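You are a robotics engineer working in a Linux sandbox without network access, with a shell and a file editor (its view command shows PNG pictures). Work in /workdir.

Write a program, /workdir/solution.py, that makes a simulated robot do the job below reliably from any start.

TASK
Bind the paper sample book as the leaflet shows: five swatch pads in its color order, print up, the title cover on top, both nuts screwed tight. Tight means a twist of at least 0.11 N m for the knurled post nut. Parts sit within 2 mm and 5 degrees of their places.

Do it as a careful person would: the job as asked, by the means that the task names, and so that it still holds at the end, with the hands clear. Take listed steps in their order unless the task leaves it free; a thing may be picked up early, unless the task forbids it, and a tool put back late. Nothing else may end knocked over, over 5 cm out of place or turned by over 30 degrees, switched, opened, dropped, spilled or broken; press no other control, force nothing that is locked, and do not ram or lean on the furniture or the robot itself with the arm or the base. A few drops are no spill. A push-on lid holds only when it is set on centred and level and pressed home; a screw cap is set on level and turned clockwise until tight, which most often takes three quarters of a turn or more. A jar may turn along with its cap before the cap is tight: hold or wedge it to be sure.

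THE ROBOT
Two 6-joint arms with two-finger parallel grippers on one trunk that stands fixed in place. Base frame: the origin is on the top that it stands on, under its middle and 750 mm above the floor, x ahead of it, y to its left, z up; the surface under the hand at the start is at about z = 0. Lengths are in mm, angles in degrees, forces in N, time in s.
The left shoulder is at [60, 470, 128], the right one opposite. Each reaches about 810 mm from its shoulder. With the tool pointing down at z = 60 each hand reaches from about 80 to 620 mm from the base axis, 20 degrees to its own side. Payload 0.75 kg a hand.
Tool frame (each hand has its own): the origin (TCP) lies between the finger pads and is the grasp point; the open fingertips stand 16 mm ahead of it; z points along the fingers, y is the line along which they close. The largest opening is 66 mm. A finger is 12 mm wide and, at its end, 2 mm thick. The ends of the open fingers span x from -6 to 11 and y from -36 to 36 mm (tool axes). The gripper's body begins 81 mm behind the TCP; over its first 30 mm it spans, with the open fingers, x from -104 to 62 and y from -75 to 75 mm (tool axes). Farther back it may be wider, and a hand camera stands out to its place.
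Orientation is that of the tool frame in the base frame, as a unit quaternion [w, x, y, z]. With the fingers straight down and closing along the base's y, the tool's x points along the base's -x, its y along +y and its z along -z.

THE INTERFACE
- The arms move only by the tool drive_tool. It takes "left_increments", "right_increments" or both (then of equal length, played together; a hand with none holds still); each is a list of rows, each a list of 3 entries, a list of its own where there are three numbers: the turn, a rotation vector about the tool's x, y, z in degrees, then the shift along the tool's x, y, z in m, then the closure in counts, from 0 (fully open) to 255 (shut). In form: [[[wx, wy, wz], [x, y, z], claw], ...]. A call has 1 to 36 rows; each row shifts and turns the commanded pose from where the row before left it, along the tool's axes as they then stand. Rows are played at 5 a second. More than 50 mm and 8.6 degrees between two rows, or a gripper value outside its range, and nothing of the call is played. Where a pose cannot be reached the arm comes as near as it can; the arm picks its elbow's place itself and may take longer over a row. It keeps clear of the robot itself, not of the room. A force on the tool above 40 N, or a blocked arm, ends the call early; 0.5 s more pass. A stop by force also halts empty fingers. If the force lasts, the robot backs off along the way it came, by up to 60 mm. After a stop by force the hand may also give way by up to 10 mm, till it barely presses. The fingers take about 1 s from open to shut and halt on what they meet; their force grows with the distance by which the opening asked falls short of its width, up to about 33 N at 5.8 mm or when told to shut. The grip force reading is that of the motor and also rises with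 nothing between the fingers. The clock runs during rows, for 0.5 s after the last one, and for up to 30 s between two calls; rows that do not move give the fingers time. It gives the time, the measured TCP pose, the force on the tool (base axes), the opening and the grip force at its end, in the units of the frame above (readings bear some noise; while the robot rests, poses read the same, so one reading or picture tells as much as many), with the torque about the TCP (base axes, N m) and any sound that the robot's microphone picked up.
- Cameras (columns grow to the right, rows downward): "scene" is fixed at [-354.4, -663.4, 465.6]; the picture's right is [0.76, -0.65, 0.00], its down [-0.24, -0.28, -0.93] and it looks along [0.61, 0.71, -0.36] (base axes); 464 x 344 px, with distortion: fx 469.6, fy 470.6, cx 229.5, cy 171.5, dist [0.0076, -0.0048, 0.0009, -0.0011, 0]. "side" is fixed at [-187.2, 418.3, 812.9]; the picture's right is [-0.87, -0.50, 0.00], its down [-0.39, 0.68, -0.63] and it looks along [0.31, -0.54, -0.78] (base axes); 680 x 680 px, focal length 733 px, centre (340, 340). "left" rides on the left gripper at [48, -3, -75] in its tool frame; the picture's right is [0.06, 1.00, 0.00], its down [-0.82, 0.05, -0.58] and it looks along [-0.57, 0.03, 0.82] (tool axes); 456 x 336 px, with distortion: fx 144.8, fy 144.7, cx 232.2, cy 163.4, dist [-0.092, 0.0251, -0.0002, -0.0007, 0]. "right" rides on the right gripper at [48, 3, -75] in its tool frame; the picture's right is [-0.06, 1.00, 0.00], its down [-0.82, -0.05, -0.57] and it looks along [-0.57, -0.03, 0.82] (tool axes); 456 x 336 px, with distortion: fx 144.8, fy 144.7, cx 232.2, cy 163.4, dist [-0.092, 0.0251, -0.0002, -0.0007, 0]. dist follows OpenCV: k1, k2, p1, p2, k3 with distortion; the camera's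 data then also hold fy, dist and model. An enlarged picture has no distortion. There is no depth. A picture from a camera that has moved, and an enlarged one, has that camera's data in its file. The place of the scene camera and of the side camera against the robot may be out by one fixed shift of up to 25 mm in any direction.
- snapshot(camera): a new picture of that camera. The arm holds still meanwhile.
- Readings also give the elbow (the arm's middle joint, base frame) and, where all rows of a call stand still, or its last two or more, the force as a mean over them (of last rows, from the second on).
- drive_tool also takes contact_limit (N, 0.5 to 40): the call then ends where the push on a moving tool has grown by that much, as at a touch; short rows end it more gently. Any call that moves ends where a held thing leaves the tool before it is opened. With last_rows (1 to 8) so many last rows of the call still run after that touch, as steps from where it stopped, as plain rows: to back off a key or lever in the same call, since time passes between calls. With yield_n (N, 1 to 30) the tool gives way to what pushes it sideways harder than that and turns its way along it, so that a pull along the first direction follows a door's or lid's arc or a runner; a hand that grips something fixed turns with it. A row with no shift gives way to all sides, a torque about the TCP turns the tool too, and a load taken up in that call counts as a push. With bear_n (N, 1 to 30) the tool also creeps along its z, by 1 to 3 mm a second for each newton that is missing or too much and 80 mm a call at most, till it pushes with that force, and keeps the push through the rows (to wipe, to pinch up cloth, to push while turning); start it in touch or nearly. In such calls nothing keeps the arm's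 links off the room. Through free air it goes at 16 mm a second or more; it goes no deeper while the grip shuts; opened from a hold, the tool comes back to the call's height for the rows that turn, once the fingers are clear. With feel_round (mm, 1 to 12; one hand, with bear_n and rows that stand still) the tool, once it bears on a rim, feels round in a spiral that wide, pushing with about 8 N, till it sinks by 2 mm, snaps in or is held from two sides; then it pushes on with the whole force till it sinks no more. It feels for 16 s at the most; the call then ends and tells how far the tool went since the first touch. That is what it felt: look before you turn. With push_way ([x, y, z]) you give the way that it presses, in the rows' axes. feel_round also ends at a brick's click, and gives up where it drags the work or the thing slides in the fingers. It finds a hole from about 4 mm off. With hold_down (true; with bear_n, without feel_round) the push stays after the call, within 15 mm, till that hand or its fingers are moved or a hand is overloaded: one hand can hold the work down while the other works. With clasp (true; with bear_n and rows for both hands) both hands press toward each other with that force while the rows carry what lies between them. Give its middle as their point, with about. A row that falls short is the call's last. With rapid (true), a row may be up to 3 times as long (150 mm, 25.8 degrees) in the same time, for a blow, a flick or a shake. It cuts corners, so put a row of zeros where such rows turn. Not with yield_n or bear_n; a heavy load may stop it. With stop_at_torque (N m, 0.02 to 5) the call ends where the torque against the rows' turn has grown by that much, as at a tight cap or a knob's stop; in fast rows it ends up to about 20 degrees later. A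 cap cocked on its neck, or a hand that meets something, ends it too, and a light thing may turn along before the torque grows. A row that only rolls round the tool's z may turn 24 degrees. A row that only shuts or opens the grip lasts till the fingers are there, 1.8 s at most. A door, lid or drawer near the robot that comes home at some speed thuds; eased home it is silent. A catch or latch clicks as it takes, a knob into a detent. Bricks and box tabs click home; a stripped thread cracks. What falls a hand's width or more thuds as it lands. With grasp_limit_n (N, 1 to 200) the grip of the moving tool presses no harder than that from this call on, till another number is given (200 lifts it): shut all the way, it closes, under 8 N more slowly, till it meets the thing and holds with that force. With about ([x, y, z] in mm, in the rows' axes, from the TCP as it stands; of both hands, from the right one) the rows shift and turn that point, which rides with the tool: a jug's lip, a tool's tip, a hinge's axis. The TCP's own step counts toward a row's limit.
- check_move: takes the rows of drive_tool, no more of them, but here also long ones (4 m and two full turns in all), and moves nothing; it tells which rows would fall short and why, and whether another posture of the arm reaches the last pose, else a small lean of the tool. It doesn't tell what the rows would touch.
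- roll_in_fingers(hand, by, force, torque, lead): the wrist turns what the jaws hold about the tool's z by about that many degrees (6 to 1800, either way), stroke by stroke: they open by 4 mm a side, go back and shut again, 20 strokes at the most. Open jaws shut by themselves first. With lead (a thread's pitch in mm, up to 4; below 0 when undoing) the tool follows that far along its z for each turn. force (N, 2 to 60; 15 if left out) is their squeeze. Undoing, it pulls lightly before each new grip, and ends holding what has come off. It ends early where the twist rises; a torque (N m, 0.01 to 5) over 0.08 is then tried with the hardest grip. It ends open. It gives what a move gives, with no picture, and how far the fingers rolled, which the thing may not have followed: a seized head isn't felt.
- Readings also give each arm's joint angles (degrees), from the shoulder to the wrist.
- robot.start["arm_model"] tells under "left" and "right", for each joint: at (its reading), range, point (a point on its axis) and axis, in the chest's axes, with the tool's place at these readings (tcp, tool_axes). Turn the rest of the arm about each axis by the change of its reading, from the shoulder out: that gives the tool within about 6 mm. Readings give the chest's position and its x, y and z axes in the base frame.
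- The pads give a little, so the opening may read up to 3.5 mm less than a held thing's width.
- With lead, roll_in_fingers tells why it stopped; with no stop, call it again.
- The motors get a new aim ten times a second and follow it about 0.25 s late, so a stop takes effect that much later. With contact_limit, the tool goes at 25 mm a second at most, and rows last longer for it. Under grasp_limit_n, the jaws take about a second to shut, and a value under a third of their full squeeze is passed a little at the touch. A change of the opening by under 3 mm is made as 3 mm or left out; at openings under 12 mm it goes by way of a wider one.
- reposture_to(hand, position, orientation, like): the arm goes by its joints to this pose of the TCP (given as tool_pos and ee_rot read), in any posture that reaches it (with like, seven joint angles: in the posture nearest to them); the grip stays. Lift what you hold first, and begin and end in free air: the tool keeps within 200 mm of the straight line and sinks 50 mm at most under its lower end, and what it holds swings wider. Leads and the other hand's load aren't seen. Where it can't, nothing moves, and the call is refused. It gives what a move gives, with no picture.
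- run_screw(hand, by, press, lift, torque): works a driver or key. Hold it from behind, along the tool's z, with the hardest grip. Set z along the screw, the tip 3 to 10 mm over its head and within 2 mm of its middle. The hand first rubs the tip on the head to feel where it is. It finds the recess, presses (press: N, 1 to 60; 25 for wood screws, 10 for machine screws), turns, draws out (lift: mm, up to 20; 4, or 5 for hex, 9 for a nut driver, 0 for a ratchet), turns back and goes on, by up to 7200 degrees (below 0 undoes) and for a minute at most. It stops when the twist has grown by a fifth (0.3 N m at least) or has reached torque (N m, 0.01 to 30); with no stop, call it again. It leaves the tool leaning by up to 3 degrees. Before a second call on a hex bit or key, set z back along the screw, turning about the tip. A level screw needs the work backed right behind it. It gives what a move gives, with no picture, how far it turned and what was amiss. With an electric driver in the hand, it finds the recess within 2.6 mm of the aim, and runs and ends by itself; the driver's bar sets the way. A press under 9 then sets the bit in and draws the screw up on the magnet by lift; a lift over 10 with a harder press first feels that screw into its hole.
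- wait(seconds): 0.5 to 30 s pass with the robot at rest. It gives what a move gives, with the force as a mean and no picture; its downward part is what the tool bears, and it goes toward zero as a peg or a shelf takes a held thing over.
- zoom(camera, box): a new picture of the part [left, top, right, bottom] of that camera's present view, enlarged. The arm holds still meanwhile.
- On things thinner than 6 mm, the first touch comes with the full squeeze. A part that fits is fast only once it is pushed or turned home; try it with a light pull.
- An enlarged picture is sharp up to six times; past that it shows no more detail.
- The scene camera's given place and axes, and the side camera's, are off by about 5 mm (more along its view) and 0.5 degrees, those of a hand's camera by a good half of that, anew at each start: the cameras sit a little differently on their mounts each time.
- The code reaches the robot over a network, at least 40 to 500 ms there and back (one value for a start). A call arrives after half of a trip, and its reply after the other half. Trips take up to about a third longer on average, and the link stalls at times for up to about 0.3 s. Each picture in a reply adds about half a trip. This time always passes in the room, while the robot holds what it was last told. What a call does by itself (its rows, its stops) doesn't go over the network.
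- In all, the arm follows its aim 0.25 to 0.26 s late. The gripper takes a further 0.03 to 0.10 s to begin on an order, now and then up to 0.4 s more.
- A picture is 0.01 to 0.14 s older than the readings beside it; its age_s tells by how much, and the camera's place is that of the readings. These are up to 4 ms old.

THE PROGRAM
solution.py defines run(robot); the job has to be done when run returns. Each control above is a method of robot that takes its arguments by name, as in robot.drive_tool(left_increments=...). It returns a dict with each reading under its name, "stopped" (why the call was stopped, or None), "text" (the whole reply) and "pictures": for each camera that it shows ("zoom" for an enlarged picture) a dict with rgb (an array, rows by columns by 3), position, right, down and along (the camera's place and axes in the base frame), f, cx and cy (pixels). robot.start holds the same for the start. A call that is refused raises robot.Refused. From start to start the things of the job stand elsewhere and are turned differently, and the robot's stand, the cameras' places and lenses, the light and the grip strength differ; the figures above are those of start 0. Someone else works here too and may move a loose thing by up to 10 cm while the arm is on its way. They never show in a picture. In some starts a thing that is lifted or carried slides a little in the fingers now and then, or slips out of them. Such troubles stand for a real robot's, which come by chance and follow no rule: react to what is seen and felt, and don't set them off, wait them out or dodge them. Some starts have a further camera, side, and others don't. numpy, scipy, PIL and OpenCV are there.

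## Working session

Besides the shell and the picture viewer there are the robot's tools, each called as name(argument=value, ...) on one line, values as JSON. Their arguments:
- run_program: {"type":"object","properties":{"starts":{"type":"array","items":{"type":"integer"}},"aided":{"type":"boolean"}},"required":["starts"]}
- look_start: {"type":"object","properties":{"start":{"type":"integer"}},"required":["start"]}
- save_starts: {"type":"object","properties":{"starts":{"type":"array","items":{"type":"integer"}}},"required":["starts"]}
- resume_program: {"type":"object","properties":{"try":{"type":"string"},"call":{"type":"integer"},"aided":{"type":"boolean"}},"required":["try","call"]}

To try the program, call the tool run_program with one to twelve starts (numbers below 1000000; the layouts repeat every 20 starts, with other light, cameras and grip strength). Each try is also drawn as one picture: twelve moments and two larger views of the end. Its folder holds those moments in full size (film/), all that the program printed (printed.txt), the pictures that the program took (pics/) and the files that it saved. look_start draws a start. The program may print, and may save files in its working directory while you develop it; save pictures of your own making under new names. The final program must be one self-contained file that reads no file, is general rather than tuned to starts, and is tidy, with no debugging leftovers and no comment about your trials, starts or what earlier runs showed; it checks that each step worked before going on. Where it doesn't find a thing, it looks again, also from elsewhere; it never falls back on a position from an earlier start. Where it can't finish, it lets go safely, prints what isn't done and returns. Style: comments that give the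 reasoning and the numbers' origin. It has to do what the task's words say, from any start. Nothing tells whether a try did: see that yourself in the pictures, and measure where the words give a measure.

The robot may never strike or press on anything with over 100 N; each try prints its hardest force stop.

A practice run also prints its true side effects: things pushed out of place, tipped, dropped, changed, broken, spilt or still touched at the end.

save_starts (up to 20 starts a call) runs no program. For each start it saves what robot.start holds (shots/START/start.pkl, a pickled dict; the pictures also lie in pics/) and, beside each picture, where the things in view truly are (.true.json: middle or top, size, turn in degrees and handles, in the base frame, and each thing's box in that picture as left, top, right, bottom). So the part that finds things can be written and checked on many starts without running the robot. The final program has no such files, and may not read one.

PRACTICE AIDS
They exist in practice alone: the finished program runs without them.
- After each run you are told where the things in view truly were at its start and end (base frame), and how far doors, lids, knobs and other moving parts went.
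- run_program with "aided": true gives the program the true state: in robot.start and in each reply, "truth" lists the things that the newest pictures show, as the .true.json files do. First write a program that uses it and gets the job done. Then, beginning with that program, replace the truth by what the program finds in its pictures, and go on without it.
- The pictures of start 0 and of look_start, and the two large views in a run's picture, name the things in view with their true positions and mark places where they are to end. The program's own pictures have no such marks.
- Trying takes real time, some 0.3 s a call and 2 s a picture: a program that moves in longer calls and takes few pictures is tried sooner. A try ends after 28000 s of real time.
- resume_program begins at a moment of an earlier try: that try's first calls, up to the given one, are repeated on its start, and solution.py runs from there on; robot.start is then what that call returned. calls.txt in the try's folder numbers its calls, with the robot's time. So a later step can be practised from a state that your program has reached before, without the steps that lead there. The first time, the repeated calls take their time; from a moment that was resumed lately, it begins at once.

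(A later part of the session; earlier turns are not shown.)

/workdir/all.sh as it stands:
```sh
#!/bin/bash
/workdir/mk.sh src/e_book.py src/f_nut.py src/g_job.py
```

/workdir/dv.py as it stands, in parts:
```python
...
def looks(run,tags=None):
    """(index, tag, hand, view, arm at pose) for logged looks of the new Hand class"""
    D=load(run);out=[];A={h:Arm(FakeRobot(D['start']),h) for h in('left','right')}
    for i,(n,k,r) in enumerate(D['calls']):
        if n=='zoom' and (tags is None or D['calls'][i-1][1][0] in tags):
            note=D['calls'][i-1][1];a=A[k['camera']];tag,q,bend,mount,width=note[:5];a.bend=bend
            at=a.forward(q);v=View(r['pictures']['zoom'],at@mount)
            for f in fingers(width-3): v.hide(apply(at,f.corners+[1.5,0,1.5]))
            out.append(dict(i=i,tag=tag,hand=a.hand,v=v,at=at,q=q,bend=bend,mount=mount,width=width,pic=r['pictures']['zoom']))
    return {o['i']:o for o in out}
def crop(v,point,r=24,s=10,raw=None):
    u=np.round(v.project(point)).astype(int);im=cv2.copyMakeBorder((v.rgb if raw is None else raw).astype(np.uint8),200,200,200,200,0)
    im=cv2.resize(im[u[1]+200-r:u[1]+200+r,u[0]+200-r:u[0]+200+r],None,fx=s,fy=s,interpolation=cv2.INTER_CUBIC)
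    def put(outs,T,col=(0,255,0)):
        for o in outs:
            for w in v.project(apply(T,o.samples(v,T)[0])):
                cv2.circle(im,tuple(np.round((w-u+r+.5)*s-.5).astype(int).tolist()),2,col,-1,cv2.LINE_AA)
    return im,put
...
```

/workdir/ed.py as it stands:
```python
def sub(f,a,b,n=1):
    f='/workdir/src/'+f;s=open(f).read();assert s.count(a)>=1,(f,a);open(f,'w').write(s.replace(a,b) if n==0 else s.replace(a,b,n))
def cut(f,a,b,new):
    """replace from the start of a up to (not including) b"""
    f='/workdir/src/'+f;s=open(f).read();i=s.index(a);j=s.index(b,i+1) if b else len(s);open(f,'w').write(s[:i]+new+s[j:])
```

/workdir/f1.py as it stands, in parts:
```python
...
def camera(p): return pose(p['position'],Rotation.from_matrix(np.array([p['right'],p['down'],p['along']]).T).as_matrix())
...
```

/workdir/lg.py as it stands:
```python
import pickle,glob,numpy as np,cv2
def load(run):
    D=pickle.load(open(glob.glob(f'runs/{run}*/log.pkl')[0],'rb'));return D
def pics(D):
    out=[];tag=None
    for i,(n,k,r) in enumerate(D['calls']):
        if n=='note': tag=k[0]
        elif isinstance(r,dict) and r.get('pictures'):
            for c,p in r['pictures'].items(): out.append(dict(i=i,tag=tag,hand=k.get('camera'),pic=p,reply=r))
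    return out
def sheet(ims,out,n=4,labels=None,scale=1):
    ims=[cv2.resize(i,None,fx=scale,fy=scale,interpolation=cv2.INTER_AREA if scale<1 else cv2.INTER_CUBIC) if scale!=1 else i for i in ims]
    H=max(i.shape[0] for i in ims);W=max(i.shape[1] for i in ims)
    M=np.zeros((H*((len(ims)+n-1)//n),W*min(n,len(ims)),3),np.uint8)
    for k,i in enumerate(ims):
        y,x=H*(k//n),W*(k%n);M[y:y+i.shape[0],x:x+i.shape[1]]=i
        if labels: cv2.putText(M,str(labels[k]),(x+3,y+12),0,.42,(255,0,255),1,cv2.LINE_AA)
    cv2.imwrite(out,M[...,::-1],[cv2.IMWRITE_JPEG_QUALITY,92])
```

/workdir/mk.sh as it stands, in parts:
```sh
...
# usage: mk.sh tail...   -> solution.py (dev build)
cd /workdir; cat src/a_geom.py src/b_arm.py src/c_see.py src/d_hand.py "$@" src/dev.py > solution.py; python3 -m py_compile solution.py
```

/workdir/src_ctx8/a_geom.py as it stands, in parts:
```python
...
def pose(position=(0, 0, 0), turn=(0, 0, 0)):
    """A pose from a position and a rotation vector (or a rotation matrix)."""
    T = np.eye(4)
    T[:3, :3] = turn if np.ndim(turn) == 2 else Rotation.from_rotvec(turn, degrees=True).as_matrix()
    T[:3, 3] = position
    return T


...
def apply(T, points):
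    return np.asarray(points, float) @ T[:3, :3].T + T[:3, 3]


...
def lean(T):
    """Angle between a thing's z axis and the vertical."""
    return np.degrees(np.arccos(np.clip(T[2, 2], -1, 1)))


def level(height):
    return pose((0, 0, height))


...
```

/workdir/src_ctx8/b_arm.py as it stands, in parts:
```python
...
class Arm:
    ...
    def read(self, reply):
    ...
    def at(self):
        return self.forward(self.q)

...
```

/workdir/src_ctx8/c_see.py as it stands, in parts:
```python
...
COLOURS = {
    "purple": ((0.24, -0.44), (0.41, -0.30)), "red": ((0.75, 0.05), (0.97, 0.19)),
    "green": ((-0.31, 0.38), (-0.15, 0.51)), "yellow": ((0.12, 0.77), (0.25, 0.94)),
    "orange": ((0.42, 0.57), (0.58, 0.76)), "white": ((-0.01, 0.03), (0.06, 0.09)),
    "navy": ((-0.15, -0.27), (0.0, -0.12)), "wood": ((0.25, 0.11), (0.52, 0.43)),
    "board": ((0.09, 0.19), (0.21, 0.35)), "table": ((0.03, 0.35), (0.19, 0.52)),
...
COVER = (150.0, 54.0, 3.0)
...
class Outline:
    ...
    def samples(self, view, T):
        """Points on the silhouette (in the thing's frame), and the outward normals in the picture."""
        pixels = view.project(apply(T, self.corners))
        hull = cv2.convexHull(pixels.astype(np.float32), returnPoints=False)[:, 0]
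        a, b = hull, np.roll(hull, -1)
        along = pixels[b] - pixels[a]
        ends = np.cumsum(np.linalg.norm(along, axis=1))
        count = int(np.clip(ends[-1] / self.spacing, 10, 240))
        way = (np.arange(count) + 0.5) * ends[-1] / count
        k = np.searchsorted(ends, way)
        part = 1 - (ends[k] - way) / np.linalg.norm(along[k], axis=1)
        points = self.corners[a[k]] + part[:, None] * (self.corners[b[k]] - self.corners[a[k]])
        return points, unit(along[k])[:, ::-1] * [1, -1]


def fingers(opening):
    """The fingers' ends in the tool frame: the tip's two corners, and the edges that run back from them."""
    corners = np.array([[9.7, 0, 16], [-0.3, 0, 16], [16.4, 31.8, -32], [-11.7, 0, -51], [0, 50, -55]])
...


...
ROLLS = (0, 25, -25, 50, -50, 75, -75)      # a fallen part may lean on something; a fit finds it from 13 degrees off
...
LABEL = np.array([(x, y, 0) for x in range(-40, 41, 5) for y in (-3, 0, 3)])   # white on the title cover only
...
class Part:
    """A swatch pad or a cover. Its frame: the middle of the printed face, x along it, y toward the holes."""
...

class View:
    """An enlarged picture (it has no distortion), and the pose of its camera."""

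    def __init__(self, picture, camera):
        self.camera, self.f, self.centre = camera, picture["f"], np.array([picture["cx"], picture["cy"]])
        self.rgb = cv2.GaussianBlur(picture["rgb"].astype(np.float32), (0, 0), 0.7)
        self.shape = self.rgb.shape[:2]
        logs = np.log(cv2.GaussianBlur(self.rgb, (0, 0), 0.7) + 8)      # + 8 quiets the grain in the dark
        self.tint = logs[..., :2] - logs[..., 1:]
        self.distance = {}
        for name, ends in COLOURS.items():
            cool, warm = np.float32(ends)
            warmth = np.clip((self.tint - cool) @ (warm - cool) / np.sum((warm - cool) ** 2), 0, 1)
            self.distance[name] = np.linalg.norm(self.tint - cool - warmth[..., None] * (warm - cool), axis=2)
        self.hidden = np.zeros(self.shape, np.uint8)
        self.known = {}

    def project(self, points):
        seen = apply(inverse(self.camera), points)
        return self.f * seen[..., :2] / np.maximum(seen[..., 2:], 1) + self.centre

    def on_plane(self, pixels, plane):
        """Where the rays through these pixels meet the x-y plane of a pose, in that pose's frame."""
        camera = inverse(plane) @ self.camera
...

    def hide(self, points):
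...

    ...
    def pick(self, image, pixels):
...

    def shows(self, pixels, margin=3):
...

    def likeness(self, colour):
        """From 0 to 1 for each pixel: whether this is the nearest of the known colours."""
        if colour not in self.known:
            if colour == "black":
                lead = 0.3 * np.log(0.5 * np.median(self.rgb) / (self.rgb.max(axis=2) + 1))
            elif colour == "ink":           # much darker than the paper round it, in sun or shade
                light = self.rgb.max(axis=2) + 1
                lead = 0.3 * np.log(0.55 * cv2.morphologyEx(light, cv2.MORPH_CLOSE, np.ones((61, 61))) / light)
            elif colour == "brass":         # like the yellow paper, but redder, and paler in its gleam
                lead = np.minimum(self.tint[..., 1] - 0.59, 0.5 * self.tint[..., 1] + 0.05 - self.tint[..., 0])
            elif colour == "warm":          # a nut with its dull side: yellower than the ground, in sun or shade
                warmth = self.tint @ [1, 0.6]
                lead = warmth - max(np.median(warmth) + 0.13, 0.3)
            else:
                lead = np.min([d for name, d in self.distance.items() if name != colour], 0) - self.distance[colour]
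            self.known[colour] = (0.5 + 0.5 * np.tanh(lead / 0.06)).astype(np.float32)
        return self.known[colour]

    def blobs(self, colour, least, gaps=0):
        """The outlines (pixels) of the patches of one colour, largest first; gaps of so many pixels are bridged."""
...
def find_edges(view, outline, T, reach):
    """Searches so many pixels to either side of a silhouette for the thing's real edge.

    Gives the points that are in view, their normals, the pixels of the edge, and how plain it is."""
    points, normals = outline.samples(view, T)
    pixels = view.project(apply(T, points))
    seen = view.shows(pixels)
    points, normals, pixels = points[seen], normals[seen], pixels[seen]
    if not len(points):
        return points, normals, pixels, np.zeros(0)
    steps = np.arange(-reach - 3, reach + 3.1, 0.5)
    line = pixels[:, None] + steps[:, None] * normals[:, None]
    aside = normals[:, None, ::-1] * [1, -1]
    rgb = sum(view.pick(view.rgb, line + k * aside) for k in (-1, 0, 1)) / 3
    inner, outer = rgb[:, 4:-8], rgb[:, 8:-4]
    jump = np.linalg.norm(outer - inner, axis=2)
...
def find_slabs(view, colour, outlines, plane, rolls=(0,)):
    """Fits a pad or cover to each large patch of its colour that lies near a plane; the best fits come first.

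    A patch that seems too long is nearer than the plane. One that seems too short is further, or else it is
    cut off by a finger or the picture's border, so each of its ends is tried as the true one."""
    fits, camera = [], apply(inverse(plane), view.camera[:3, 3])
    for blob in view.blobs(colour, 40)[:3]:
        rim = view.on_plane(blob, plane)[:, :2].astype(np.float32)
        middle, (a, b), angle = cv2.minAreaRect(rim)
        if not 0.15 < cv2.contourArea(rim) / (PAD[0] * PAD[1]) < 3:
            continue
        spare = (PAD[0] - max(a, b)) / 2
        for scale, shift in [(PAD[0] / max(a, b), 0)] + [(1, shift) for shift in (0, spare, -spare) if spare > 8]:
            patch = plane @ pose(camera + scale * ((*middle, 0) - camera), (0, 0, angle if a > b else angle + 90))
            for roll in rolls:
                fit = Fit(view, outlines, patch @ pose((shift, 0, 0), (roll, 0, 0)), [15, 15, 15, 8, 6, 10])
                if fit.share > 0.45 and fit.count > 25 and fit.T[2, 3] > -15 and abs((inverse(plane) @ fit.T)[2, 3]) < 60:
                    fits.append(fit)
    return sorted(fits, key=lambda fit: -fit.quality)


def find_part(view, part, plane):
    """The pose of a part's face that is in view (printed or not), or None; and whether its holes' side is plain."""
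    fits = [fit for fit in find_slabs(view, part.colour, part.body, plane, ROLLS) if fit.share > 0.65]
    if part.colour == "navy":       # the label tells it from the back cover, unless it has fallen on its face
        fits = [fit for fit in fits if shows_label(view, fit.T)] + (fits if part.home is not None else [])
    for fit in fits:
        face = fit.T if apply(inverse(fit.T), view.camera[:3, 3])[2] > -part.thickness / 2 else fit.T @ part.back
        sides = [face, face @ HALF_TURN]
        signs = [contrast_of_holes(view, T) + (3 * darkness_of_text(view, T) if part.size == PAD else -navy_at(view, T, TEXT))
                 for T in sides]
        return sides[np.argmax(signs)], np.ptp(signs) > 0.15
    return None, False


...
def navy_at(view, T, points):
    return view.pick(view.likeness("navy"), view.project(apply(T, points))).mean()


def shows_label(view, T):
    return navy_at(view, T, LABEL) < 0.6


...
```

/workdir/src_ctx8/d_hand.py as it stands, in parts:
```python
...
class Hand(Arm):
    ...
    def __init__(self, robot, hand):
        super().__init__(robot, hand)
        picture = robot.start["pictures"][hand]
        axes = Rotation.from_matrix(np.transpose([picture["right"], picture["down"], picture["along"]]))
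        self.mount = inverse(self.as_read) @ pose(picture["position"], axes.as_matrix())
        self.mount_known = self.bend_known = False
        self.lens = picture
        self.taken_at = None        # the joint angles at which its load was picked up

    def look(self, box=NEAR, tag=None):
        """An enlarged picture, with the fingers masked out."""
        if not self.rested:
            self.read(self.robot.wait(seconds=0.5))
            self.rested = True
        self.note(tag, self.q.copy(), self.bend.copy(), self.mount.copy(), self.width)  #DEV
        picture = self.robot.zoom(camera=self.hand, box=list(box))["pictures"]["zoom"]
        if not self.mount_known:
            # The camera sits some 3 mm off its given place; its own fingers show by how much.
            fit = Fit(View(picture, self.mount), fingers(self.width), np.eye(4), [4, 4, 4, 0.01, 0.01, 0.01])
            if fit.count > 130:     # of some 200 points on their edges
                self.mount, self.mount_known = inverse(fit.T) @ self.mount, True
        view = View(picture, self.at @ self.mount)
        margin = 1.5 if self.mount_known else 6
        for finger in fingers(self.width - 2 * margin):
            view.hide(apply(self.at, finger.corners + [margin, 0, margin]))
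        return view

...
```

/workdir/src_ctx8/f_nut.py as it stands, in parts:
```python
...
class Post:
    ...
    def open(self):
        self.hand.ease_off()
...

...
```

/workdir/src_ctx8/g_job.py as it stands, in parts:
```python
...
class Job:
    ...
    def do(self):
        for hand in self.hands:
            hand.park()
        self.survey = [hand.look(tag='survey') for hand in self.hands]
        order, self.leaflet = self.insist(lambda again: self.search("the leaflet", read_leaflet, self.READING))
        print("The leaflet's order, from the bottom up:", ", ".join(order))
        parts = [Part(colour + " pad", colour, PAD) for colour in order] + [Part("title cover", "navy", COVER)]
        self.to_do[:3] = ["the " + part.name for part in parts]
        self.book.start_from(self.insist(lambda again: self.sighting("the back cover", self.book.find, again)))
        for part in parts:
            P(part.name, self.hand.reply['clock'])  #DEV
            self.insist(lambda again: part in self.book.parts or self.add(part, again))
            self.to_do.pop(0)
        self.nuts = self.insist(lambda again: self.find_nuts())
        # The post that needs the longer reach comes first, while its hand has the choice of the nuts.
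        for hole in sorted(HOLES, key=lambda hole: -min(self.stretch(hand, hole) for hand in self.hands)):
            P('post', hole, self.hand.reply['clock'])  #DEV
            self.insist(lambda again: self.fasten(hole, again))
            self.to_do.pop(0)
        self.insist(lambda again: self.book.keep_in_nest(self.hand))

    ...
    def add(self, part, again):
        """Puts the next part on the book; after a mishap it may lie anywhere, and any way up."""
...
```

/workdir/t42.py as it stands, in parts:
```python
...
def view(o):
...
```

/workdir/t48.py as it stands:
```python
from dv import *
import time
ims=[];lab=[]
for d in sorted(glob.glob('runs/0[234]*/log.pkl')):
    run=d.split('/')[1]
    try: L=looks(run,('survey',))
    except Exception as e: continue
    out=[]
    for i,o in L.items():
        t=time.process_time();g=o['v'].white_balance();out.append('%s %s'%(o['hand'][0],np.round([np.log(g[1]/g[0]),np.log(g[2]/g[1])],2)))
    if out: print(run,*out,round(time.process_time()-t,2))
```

```bash
cd /workdir; python3 - <<'E'
from ed import *
sub('c_see.py','''"wood": ((0.25, 0.11), (0.52, 0.43)),''','''"wood": ((0.26, 0.16), (0.50, 0.46)),''')
sub('c_see.py','''class View:
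    """An enlarged picture (it has no distortion), and the pose of its camera."""

    def __init__(self, picture, camera):
        self.camera, self.f, self.centre = camera, picture["f"], np.array([picture["cx"], picture["cy"]])
        self.rgb = cv2.GaussianBlur(picture["rgb"].astype(np.float32), (0, 0), 0.7)
''','''def against(colour, tint):
    """How far tints are from a known colour, and how much sunshine (0 to 1) it takes to come so near."""
    cool, warm = np.float32(COLOURS[colour])
    sunshine = np.clip((tint - cool) @ (warm - cool) / np.sum((warm - cool) ** 2), 0, 1)
    return np.linalg.norm(tint - cool - sunshine[..., None] * (warm - cool), axis=-1), sunshine


class View:
    """An enlarged picture (it has no distortion), and the pose of its camera."""

    def __init__(self, picture, camera, gains=(1, 1, 1)):
        self.camera, self.f, self.centre = camera, picture["f"], np.array([picture["cx"], picture["cy"]])
        self.rgb = cv2.GaussianBlur(np.minimum(picture["rgb"] * np.float32(gains), 255), (0, 0), 0.7)
''')
sub('c_see.py','''        self.distance = {}
        for name, ends in COLOURS.items():
            cool, warm = np.float32(ends)
            warmth = np.clip((self.tint - cool) @ (warm - cool) / np.sum((warm - cool) ** 2), 0, 1)
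            self.distance[name] = np.linalg.norm(self.tint - cool - warmth[..., None] * (warm - cool), axis=2)
''','''        self.distance = {name: against(name, self.tint)[0] for name in COLOURS}
''')
sub('c_see.py','''    def project(self, points):
''','''    def white_balance(self):
        """Gains for red, green and blue that undo the camera's colour cast; the picture has to show some pads.

        The best cast brings the most of the known colours into the picture, each with as little sunshine as may be."""
        steps = np.arange(-0.3, 0.31, 0.02, dtype=np.float32)
        casts = np.stack(np.meshgrid(steps, steps), axis=-1).reshape(-1, 1, 2)
        tints, score = self.tint[::10, ::10][self.hidden[::10, ::10] == 0] - casts, 0
        for name in COLOURS:
            distance, sunshine = against(name, tints)
            score += np.sqrt(np.mean(np.exp(-(distance / 0.05) ** 2) * (1 - 0.3 * sunshine), axis=1))
        red, blue = casts[score.argmax(), 0]
        gains = np.exp([-red, 0, blue])
        return gains / gains.min()      # what is overexposed stays white

    def project(self, points):
''')
E
python3 t48.py
```

```text
020_start12 r [ 0.02 -0.02] l [0.02 0.  ] 0.34
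020_start6 r [0.04 0.02] l [0. 0.] 0.32
023_start213 r [0.04 0.  ] l [-0.02 -0.06] 0.33
025_start213 r [0.04 0.  ] l [-0.02 -0.06] 0.35
025_start215 r [0.02 0.  ] l [0.02 0.  ] 0.33
025_start300 r [0.02 0.02] l [ 0.   -0.02] 0.33
025_start301 r [ 0.04 -0.06] l [-0.02 -0.04] 0.33
025_start304 r [-0.02 -0.06] l [0.02 0.  ] 0.35
025_start307 r [ 0.   -0.04] l [ 0.02 -0.04] 0.34
025_start310 r [0.02 0.02] l [0. 0.] 0.33
035_start215 r [0.02 0.  ] l [0.04 0.  ] 0.33
041_start414 r [-0.02 -0.04] l [ 0.02 -0.02] 0.34
041_start418 r [0. 0.] l [ 0.   -0.04] 0.33
042_start441 r [0.06 0.04] l [0.04 0.2 ] 0.33
043_start414 r [-0.02 -0.04] l [ 0.02 -0.02] 0.33
043_start418 r [0. 0.] l [ 0.   -0.06] 0.31
043_start441 r [0.06 0.04] l [0.04 0.2 ] 0.33
043_start452 r [0.02 0.02] l [0.   0.02] 0.33
043_start473 r [-0.02 -0.04] l [-0.04 -0.06] 0.35
043_start503 r [0.02 0.  ] l [0.02 0.02] 0.34
043_start506 r [ 0.02 -0.04] l [0.02 0.  ] 0.35
043_start508 r [ 0.   -0.02] l [ 0.   -0.02] 0.36
043_start511 r [-0.02 -0.06] l [ 0.   -0.04] 0.35
043_start513 r [-0.04 -0.04] l [0.02 0.  ] 0.33
043_start515 r [0.02 0.  ] l [0.02 0.  ] 0.35
043_start517 r [-0.02 -0.02] l [0. 0.] 0.32
```

save_starts(starts=[600,601,602,603,604,605,606,607,608,609,610,611,612,613,614,615,616,617,618,619])

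```text
shots/600: start.pkl, pics/000_scene.true.json, pics/000_right.true.json, pics/000_left.true.json, pics/000_side.true.json
shots/601: start.pkl, pics/000_scene.true.json, pics/000_right.true.json, pics/000_left.true.json, pics/000_side.true.json
shots/602: start.pkl, pics/000_scene.true.json, pics/000_right.true.json, pics/000_left.true.json, pics/000_side.true.json
shots/603: start.pkl, pics/000_scene.true.json, pics/000_right.true.json, pics/000_left.true.json, pics/000_side.true.json
shots/604: start.pkl, pics/000_scene.true.json, pics/000_right.true.json, pics/000_left.true.json, pics/000_side.true.json
shots/605: start.pkl, pics/000_scene.true.json, pics/000_right.true.json, pics/000_left.true.json, pics/000_side.true.json
shots/606: start.pkl, pics/000_scene.true.json, pics/000_right.true.json, pics/000_left.true.json, pics/000_side.true.json
shots/607: start.pkl, pics/000_scene.true.json, pics/000_right.true.json, pics/000_left.true.json, pics/000_side.true.json
shots/608: start.pkl, pics/000_scene.true.json, pics/000_right.true.json, pics/000_left.true.json, pics/000_side.true.json
shots/609: start.pkl, pics/000_scene.true.json, pics/000_right.true.json, pics/000_left.true.json, pics/000_side.true.json
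shots/610: start.pkl, pics/000_scene.true.json, pics/000_right.true.json, pics/000_left.true.json, pics/000_side.true.json
shots/611: start.pkl, pics/000_scene.true.json, pics/000_right.true.json, pics/000_left.true.json, pics/000_side.true.json
shots/612: start.pkl, pics/000_scene.true.json, pics/000_right.true.json, pics/000_left.true.json, pics/000_side.true.json
shots/613: start.pkl, pics/000_scene.true.json, pics/000_right.true.json, pics/000_left.true.json, pics/000_side.true.json
shots/614: start.pkl, pics/000_scene.true.json, pics/000_right.true.json, pics/000_left.true.json, pics/000_side.true.json
shots/615: start.pkl, pics/000_scene.true.json, pics/000_right.true.json, pics/000_left.true.json, pics/000_side.true.json
shots/616: start.pkl, pics/000_scene.true.json, pics/000_right.true.json, pics/000_left.true.json, pics/000_side.true.json
shots/617: start.pkl, pics/000_scene.true.json, pics/000_right.true.json, pics/000_left.true.json, pics/000_side.true.json
shots/618: start.pkl, pics/000_scene.true.json, pics/000_right.true.json, pics/000_left.true.json, pics/000_side.true.json
shots/619: start.pkl, pics/000_scene.true.json, pics/000_right.true.json, pics/000_left.true.json, pics/000_side.true.json
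```

save_starts(starts=[620,621,622,623,624,625,626,627,628,629,630,631,632,633,634,635,636,637,638,639])

```text
shots/620: start.pkl, pics/000_scene.true.json, pics/000_right.true.json, pics/000_left.true.json, pics/000_side.true.json
shots/621: start.pkl, pics/000_scene.true.json, pics/000_right.true.json, pics/000_left.true.json, pics/000_side.true.json
shots/622: start.pkl, pics/000_scene.true.json, pics/000_right.true.json, pics/000_left.true.json, pics/000_side.true.json
shots/623: start.pkl, pics/000_scene.true.json, pics/000_right.true.json, pics/000_left.true.json, pics/000_side.true.json
shots/624: start.pkl, pics/000_scene.true.json, pics/000_right.true.json, pics/000_left.true.json, pics/000_side.true.json
shots/625: start.pkl, pics/000_scene.true.json, pics/000_right.true.json, pics/000_left.true.json, pics/000_side.true.json
shots/626: start.pkl, pics/000_scene.true.json, pics/000_right.true.json, pics/000_left.true.json, pics/000_side.true.json
shots/627: start.pkl, pics/000_scene.true.json, pics/000_right.true.json, pics/000_left.true.json, pics/000_side.true.json
shots/628: start.pkl, pics/000_scene.true.json, pics/000_right.true.json, pics/000_left.true.json, pics/000_side.true.json
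shots/629: start.pkl, pics/000_scene.true.json, pics/000_right.true.json, pics/000_left.true.json, pics/000_side.true.json
shots/630: start.pkl, pics/000_scene.true.json, pics/000_right.true.json, pics/000_left.true.json, pics/000_side.true.json
shots/631: start.pkl, pics/000_scene.true.json, pics/000_right.true.json, pics/000_left.true.json, pics/000_side.true.json
shots/632: start.pkl, pics/000_scene.true.json, pics/000_right.true.json, pics/000_left.true.json, pics/000_side.true.json
shots/633: start.pkl, pics/000_scene.true.json, pics/000_right.true.json, pics/000_left.true.json, pics/000_side.true.json
shots/634: start.pkl, pics/000_scene.true.json, pics/000_right.true.json, pics/000_left.true.json, pics/000_side.true.json
shots/635: start.pkl, pics/000_scene.true.json, pics/000_right.true.json, pics/000_left.true.json, pics/000_side.true.json
shots/636: start.pkl, pics/000_scene.true.json, pics/000_right.true.json, pics/000_left.true.json, pics/000_side.true.json
shots/637: start.pkl, pics/000_scene.true.json, pics/000_right.true.json, pics/000_left.true.json, pics/000_side.true.json
shots/638: start.pkl, pics/000_scene.true.json, pics/000_right.true.json, pics/000_left.true.json, pics/000_side.true.json
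shots/639: start.pkl, pics/000_scene.true.json, pics/000_right.true.json, pics/000_left.true.json, pics/000_side.true.json
```

```bash
cd /workdir; cat > t49.py <<'E'
from dv import *
R=[]
for s in list(range(20))+list(range(600,640)):
    try: st=pickle.load(open(f'shots/{s}/start.pkl','rb'))
    except Exception: continue
    for h in('left','right'):
        p=st['pictures'][h];q=dict(p);q['rgb']=p['rgb'][:130,70:396]
        v=View(q,np.eye(4));v.tint=cv2.resize(v.tint,None,fx=2,fy=2);v.hidden=cv2.resize(v.hidden,None,fx=2,fy=2)
        g=v.white_balance();gr=q['rgb'].astype(np.float32).mean(2)
        hp=gr-cv2.GaussianBlur(gr,(0,0),1.2)
        R.append((s,h,np.log(g[1]/g[0]),np.log(g[2]/g[1]),np.median(gr),np.median(abs(hp)),np.percentile(abs(hp),99.5),np.mean(q['rgb'].max(2)>250),p['rgb'][:240,70:396]))
ims=[];lab=[]
for k,name in zip(range(2,8),('red','yel','bright','grain','sharp','clip')):
    S=sorted(R,key=lambda r:r[k]);print(name,[(r[0],r[1][0],round(float(r[k]),2)) for r in S[:3]+[S[len(S)//2]]+S[-4:]])
    for r in S[:1]+S[-2:]: ims.append(r[8]);lab.append('%s %d%s'%(name,r[0],r[1][0]))
sheet(ims,'v/t1.jpg',6,lab,.9)
E
python3 t49.py
```

```text
red [(629, 'r', -0.06), (11, 'l', -0.04), (618, 'r', -0.04), (604, 'r', 0.02), (623, 'l', 0.08), (623, 'r', 0.08), (625, 'r', 0.08), (637, 'l', 0.08)]
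yel [(4, 'l', -0.08), (4, 'r', -0.06), (606, 'r', -0.06), (10, 'l', 0.0), (626, 'l', 0.06), (637, 'l', 0.06), (637, 'r', 0.06), (613, 'r', 0.08)]
bright [(632, 'r', 124.67), (606, 'l', 127.67), (0, 'r', 128.0), (3, 'r', 157.67), (12, 'l', 195.33), (622, 'l', 201.33), (612, 'l', 208.33), (604, 'l', 210.33)]
grain [(632, 'l', 0.49), (613, 'l', 0.53), (639, 'l', 0.54), (11, 'l', 1.01), (628, 'r', 1.58), (602, 'r', 1.6), (609, 'l', 1.67), (618, 'r', 1.69)]
sharp [(10, 'l', 13.64), (601, 'l', 13.67), (623, 'l', 14.74), (623, 'r', 25.83), (605, 'l', 44.66), (18, 'l', 45.25), (12, 'l', 46.93), (610, 'r', 47.2)]
clip [(0, 'r', 0.0), (1, 'r', 0.0), (3, 'l', 0.0), (635, 'r', 0.0), (612, 'l', 0.34), (604, 'l', 0.41), (12, 'l', 0.43), (622, 'l', 0.43)]
```

View /workdir/v/t1.jpg

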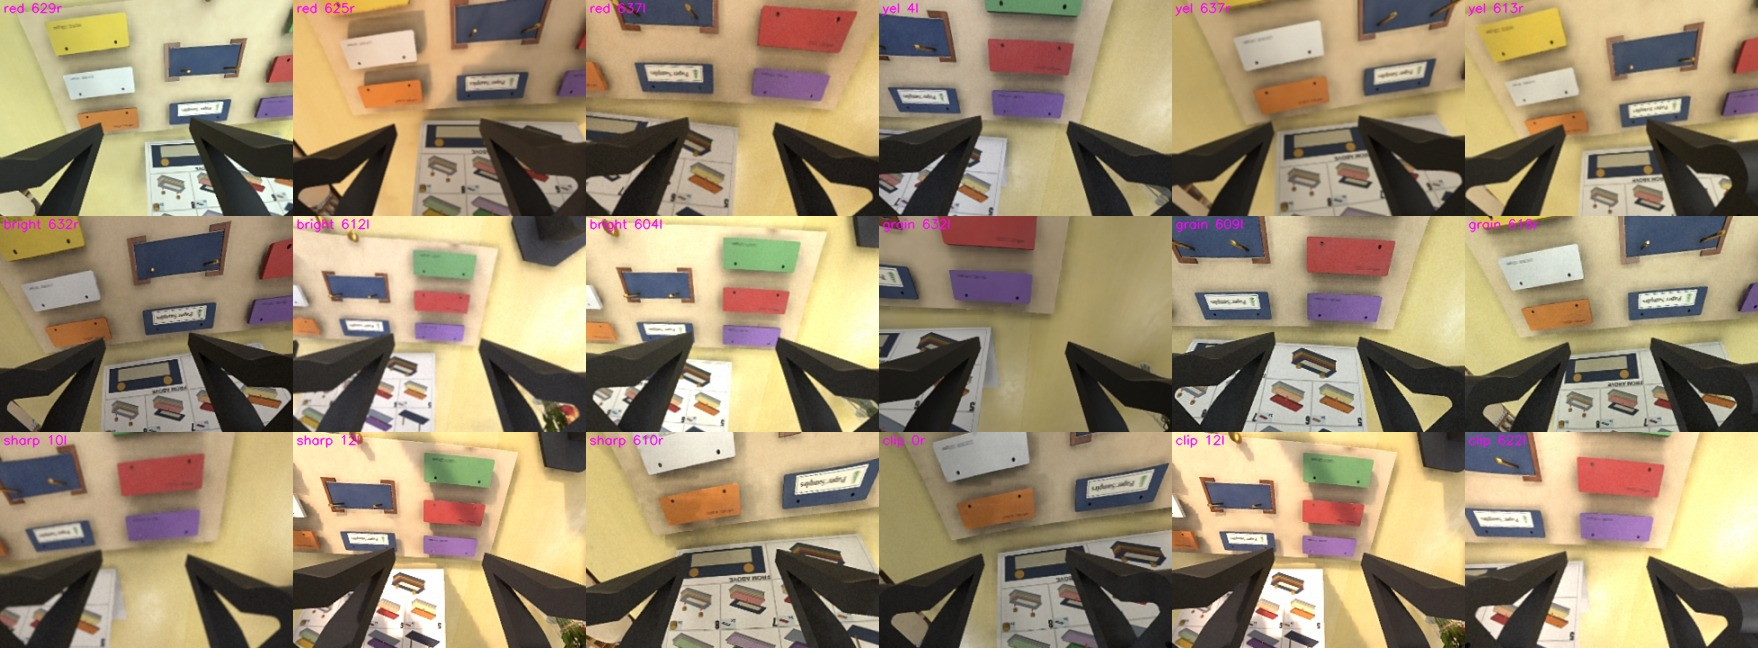

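```bash
cd /workdir; python3 - <<'E'
from ed import *
sub('d_hand.py','''        self.lens = picture
''','''        self.lens, self.gains = picture, (1, 1, 1)
''')
sub('d_hand.py','''        view = View(picture, self.at @ self.mount)
''','''        view = View(picture, self.at @ self.mount, self.gains)
''')
sub('g_job.py','''        self.survey = [hand.look(tag='survey') for hand in self.hands]
''','''        for hand in self.hands:
            hand.gains = hand.look(tag='cast').white_balance()
            self.survey.append(hand.look(tag='survey'))
''')
s=open('dv.py').read()
s=s.replace("""    for i,(n,k,r) in enumerate(D['calls']):
        if n=='zoom' and (tags""","""    G={}
    for i,(n,k,r) in enumerate(D['calls']):
        if n=='zoom' and D['calls'][i-1][1][0]=='survey':
            v=View(r['pictures']['zoom'],D['calls'][i-1][1][3])
            for f in fingers(63): v.hide(f.corners+[1.5,0,1.5])
            G[k['camera']]=v.white_balance()
        if n=='zoom' and (tags""").replace("v=View(r['pictures']['zoom'],at@mount)","v=View(r['pictures']['zoom'],at@mount,G.get(a.hand,(1,1,1)))").replace("pic=r['pictures']['zoom']))","pic=r['pictures']['zoom'],truth={t['name']:t for t in r.get('truth',[])}))")
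open('dv.py','w').write(s)
E
cat > t50.py <<'E'
from dv import *
import sys
cover=Part('title cover','navy',COVER);ims=[];lab=[];n=ok=bad=0
for d in sorted(glob.glob('runs/043*')):
    run=d[5:];L=looks(run,('survey','search'));res=[]
    t=next(o['truth']['title cover'] for o in L.values() if 'title cover' in o['truth'])
    for i,o in L.items():
        v=o['v']
        if o['at'][2,2]>-0.9: continue
        T0=pose(np.add(t['centre'],[0,0,2]),(0,0,t['yaw']))
        vis=v.shows(v.project(apply(T0,cover.body[0].samples(v,T0)[0]))).mean()
        T,plain=find_part(v,cover,level(23))
        e=None if T is None else np.linalg.norm((T-T0)[:2,3])
        res.append('%.1f:%s'%(vis,'-' if e is None else '%d/%d'%(e,lean(T))))
        n+=vis>.8;ok+=vis>.8 and e is not None and e<60;bad+=e is not None and e>60 and T[0,3]<460
        if vis>.8 and e is None and len(ims)<24:
            im,put=crop(v,T0[:3,3],36,4);ims.append(im);lab.append('%s %d'%(run[-3:],i))
            ims.append(crop(v,T0[:3,3],36,4,np.dstack([v.likeness('navy')*255]*3))[0]);lab.append('')
    print(run,*res)
print(ok,'of',n,'bad',bad)
if ims: sheet(ims,'v/t1.jpg',6,lab)
E
python3 t50.py
```

```text
043_start414 1.0:- 1.0:6/0 0.4:- 0.4:- 0.0:- 0.0:- 0.3:- 0.5:-
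043_start418 1.0:16/1 1.0:9/2 0.8:- 0.6:- 0.2:- 0.1:- 0.7:13/2 0.9:14/2
043_start441 1.0:- 1.0:13/1 0.4:- 0.4:- 0.0:- 0.0:- 0.4:27/0 0.3:-
043_start452 1.0:- 1.0:- 0.4:- 0.4:- 0.0:- 0.0:- 0.3:- 0.5:-
043_start473 1.0:- 1.0:- 0.5:- 0.3:- 0.0:- 0.0:- 0.5:- 0.5:-
043_start503 1.0:- 1.0:6/0 0.7:- 0.6:- 0.2:- 0.2:- 0.8:2/0 0.7:-
043_start506 1.0:8/2 1.0:- 0.8:- 0.5:- 0.2:- 0.3:- 0.8:9/1 0.8:3/0
043_start508 1.0:- 1.0:11/0 0.5:- 0.4:- 0.0:- 0.0:- 0.3:- 0.5:-
043_start511 1.0:- 1.0:- 0.8:15/2 0.4:- 0.3:- 0.1:- 0.7:- 1.0:11/2
043_start513 1.0:5/1 1.0:- 0.5:- 0.2:- 0.0:- 0.0:- 0.5:- 0.3:-
043_start515 1.0:- 1.0:- 0.6:- 0.8:- 0.4:28/4 0.1:- 0.9:17/3 0.9:29/6
043_start517 1.0:- 1.0:- 0.8:23/5 0.5:- 0.2:- 0.3:- 0.9:26/4 1.0:9/2
16 of 33 bad 0
```

View /workdir/v/t1.jpg

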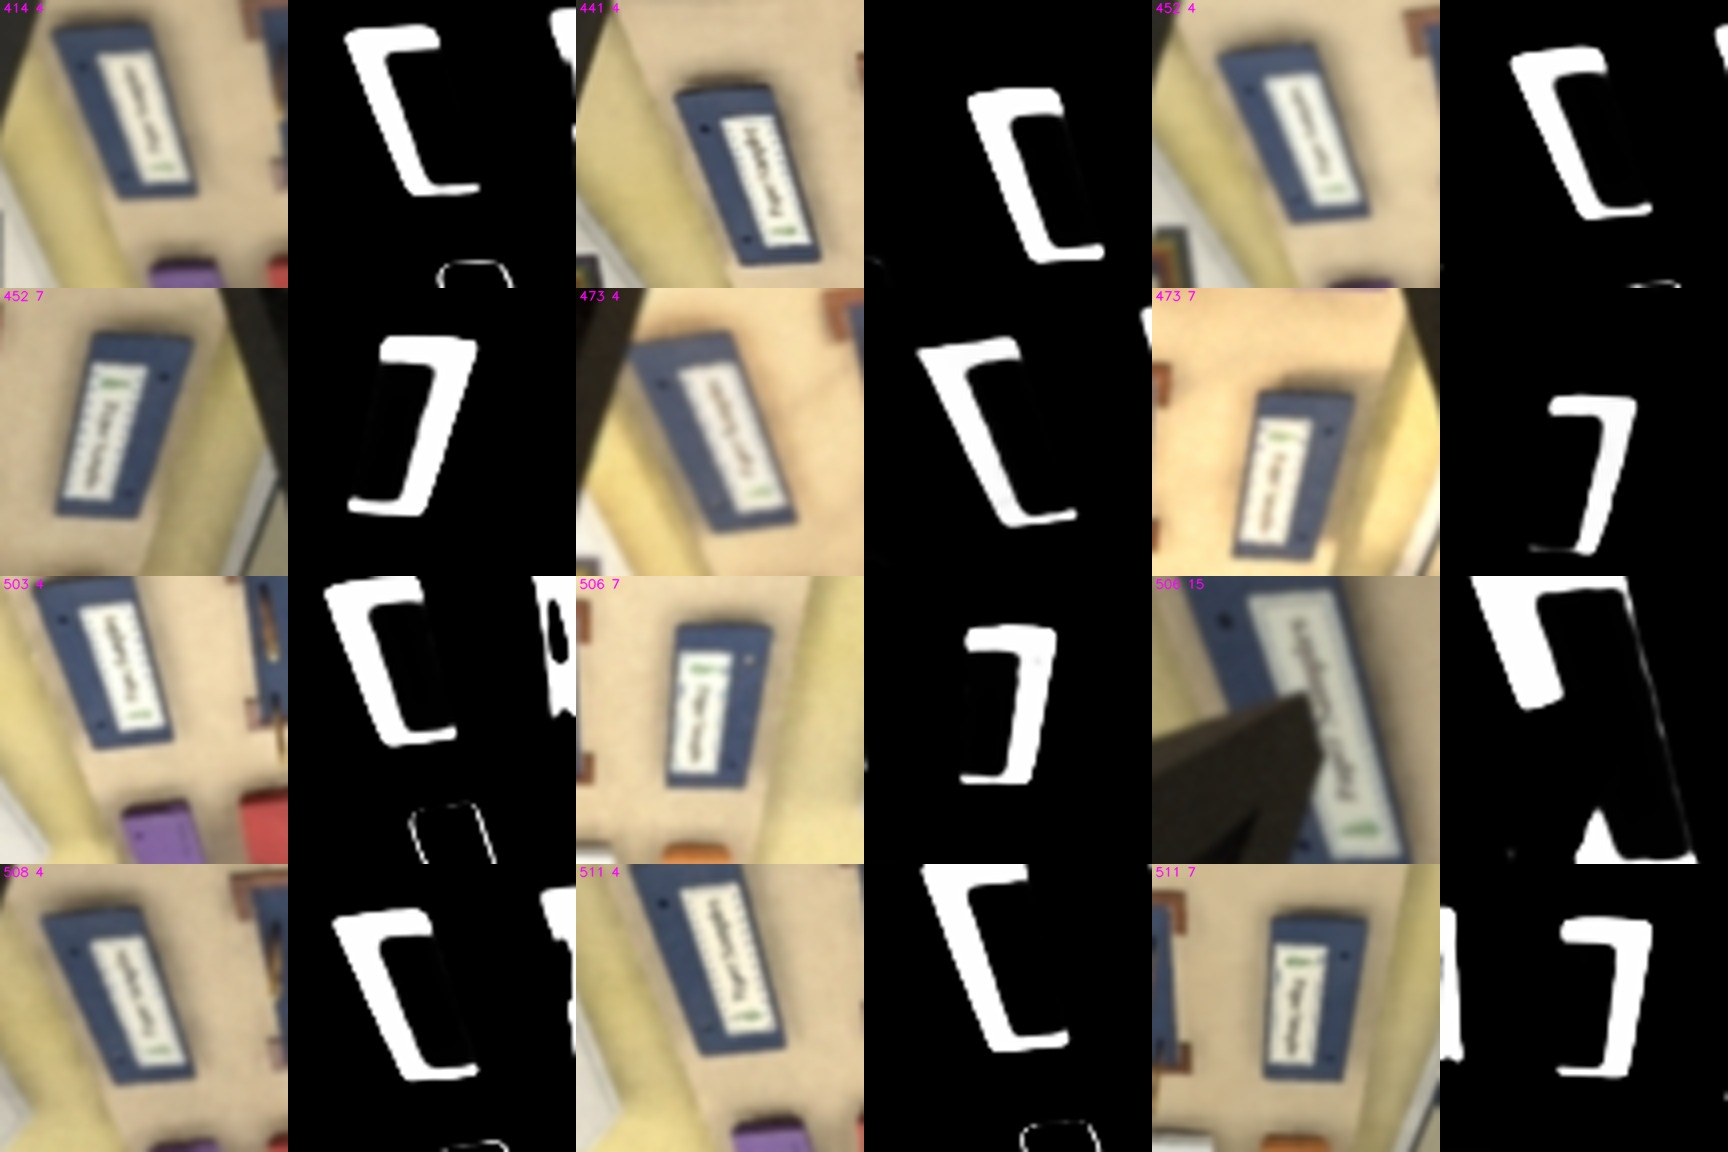

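```bash
cd /workdir; python3 - <<'E'
from ed import *
sub('c_see.py','''    for blob in view.blobs(colour, 40)[:3]:
        rim = view.on_plane(blob, plane)[:, :2].astype(np.float32)
''','''    for blob in view.blobs(colour, 40)[:5]:
        rim = view.on_plane(cv2.convexHull(blob)[:, 0], plane)[:, :2].astype(np.float32)
''')
sub('c_see.py','''    fits = [fit for fit in find_slabs(view, part.colour, part.body, plane, ROLLS) if fit.share > 0.65]
    if part.colour == "navy":       # the label tells it from the back cover, unless it has fallen on its face
        fits = [fit for fit in fits if shows_label(view, fit.T)] + (fits if part.home is not None else [])
''','''    rough = find_slabs(view, part.colour, part.body, plane, ROLLS)
    fits = [fit for fit in rough if fit.share > 0.65]
    if part.colour == "navy":
        # The label tells it from the back cover, unless it has fallen on its face. From afar the label
        # outshines the narrow border, which is a third of the outline.
        fits = [fit for fit in rough if shows_label(view, fit.T)] + (fits if part.home is not None else [])
''')
sub('c_see.py','''    return navy_at(view, T, LABEL) < 0.6
''','''    return navy_at(view, T, LABEL) < 0.6 < max(navy_at(view, T, LABEL + [0, y, 0]) for y in (-19, 19))
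''')
sub('c_see.py','''    return view.pick(view.likeness("navy"), view.project(apply(T, points))).mean()
''','''    pixels = view.project(apply(T, points))
    return np.average(view.pick(view.likeness("navy"), pixels), weights=view.shows(pixels) + 0.01)
''')
E
time python3 t50.py
```

```text
043_start414 1.0:- 1.0:6/0 0.4:- 0.4:80/4 0.0:- 0.0:- 0.3:- 0.5:-
043_start418 1.0:16/1 1.0:9/2 0.8:- 0.6:- 0.2:56/76 0.1:- 0.7:13/2 0.9:14/2
043_start441 1.0:- 1.0:13/1 0.4:- 0.4:- 0.0:- 0.0:- 0.4:27/0 0.3:-
043_start452 1.0:- 1.0:- 0.4:- 0.4:- 0.0:- 0.0:- 0.3:- 0.5:-
043_start473 1.0:- 1.0:- 0.5:- 0.3:- 0.0:- 0.0:- 0.5:- 0.5:-
043_start503 1.0:- 1.0:6/0 0.7:158/44 0.6:- 0.2:- 0.2:- 0.8:2/0 0.7:-
043_start506 1.0:8/2 1.0:- 0.8:7/1 0.5:- 0.2:- 0.3:- 0.8:9/1 0.8:3/0
043_start508 1.0:- 1.0:11/0 0.5:- 0.4:- 0.0:- 0.0:- 0.3:- 0.5:-
043_start511 1.0:17/0 1.0:- 0.8:15/2 0.4:- 0.3:- 0.1:- 0.7:- 1.0:11/2
043_start513 1.0:5/1 1.0:- 0.5:- 0.2:- 0.0:- 0.0:- 0.5:- 0.3:-
043_start515 1.0:- 1.0:- 0.6:- 0.8:25/5 0.4:28/4 0.1:- 0.9:17/3 0.9:29/6
043_start517 1.0:261/49 1.0:- 0.8:23/5 0.5:- 0.2:20/74 0.3:- 0.9:26/4 1.0:9/2
18 of 33 bad 2
real	0m31.937s
user	0m31.881s
sys	0m0.224s
```

```bash
cd /workdir; python3 - <<'E'
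from ed import *
sub('c_see.py','''        rim = view.on_plane(cv2.convexHull(blob)[:, 0], plane)[:, :2].astype(np.float32)
''','''        rim = view.on_plane(blob, plane)[:, :2].astype(np.float32)
''')
cut('c_see.py','''    rough = find_slabs(view, part.colour''','''    for fit in fits:
        face =''','''    fits = [fit for fit in find_slabs(view, part.colour, part.body, plane, ROLLS) if fit.share > 0.65]
    if part.size == COVER:          # the label tells it from the back cover, unless it has fallen on its face
        fits = [fit for fit in fits if shows_label(view, fit.T)] + (fits if part.home is not None else [])
''')
sub('c_see.py','''        if colour not in self.known:
            if colour == "black":''','''        if colour == "title" and colour not in self.known:      # navy and its label, whose border blurs away from afar
            self.known[colour] = self.likeness("navy").copy()
            for blob in self.blobs("navy", 40):
                cv2.fillConvexPoly(self.known[colour], cv2.convexHull(blob), 1)
        if colour not in self.known:
            if colour == "black":''')
sub('c_see.py','np.clip(ends[-1] / self.spacing, 10, 240)','np.clip(ends[-1] / self.spacing, 10, 240)')
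sub('g_job.py','Part("title cover", "navy", COVER)','Part("title cover", "title", COVER)')
E
sed -i "s/'title cover','navy'/'title cover','title'/" t50.py; time python3 t50.py; sed -i 's/fit.count > 25 and/fit.count > 20 and/' src/c_see.py; python3 t50.py;  for d in runs/0[234]*/log.pkl; do r=$(dirname $d); echo -n "$(basename $r):$(grep -c -E 'title|post \[' $r/trace.txt) "; done
```

```text
043_start414 1.0:16/7 1.0:4/0 0.4:- 0.4:- 0.0:- 0.0:- 0.3:- 0.5:-
043_start418 1.0:21/20 1.0:9/1 0.8:- 0.6:- 0.2:- 0.1:- 0.7:13/2 0.9:14/10
043_start441 1.0:28/19 1.0:11/6 0.4:- 0.4:- 0.0:- 0.0:- 0.4:28/0 0.3:-
043_start452 1.0:- 1.0:17/2 0.4:- 0.4:- 0.0:- 0.0:- 0.3:- 0.5:-
043_start473 1.0:- 1.0:- 0.5:- 0.3:- 0.0:- 0.0:- 0.5:- 0.5:-
043_start503 1.0:29/1 1.0:6/0 0.7:207/122 0.6:- 0.2:- 0.2:- 0.8:8/8 0.7:-
043_start506 1.0:8/3 1.0:- 0.8:7/1 0.5:- 0.2:- 0.3:- 0.8:9/1 0.8:6/6
043_start508 1.0:17/5 1.0:11/0 0.5:- 0.4:- 0.0:- 0.0:- 0.3:- 0.5:-
043_start511 1.0:15/5 1.0:- 0.8:15/3 0.4:- 0.3:- 0.1:- 0.7:- 1.0:17/4
043_start513 1.0:10/5 1.0:- 0.5:- 0.2:- 0.0:- 0.0:- 0.5:- 0.3:-
043_start515 1.0:26/6 1.0:25/1 0.6:- 0.8:25/5 0.4:28/4 0.1:- 0.9:17/3 0.9:26/16
043_start517 1.0:- 1.0:12/2 0.8:24/5 0.5:- 0.2:20/74 0.3:- 0.9:26/4 1.0:1/4
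26 of 33 bad 1
043_start414 1.0:16/7 1.0:4/0 0.4:- 0.4:- 0.0:- 0.0:- 0.3:- 0.5:-
043_start418 1.0:21/20 1.0:9/1 0.8:- 0.6:- 0.2:- 0.1:- 0.7:13/2 0.9:14/10
043_start441 1.0:28/19 1.0:11/6 0.4:- 0.4:- 0.0:- 0.0:- 0.4:28/0 0.3:-
043_start452 1.0:- 1.0:17/2 0.4:- 0.4:- 0.0:- 0.0:- 0.3:- 0.5:-
043_start473 1.0:10/0 1.0:- 0.5:- 0.3:- 0.0:- 0.0:- 0.5:- 0.5:-
043_start503 1.0:29/1 1.0:6/0 0.7:207/122 0.6:- 0.2:- 0.2:- 0.8:8/8 0.7:-
043_start506 1.0:8/3 1.0:4/0 0.8:7/1 0.5:- 0.2:- 0.3:- 0.8:9/1 0.8:6/6
043_start508 1.0:17/5 1.0:11/0 0.5:- 0.4:- 0.0:- 0.0:- 0.3:- 0.5:-
043_start511 1.0:15/5 1.0:8/1 0.8:15/3 0.4:- 0.3:- 0.1:- 0.7:- 1.0:17/4
043_start513 1.0:10/5 1.0:- 0.5:- 0.2:- 0.0:- 0.0:- 0.5:- 0.3:-
043_start515 1.0:26/6 1.0:25/1 0.6:- 0.8:25/5 0.4:28/4 0.1:- 0.9:17/3 0.9:26/16
043_start517 1.0:- 1.0:12/2 0.8:24/5 0.5:- 0.2:20/74 0.3:- 0.9:26/4 1.0:1/4
29 of 33 bad 1
020_start12:0 020_start6:0 023_start213:0 024_start201:0 025_start213:0 025_start215:0 025_start300:0 025_start301:0 025_start304:0 025_start307:0 025_start310:0 026_start301:0 028_start208:0 029_start208:0 030_start213:0 031_start208:0 032_start208:0 033_start201:0 035_start215:0 036_start307:0 037_start307:4 038_start307:1 039_start215:0 040_start204:0 041_start414:0 041_start418:0 042_start441:0 043_start414:0 043_start418:0 043_start441:0 043_start452:0 043_start473:0 043_start503:0 043_start506:0 043_start508:0 043_start511:0 043_start513:0 043_start515:0 043_start517:0 
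real	0m32.574s
user	0m32.559s
sys	0m0.200s
```

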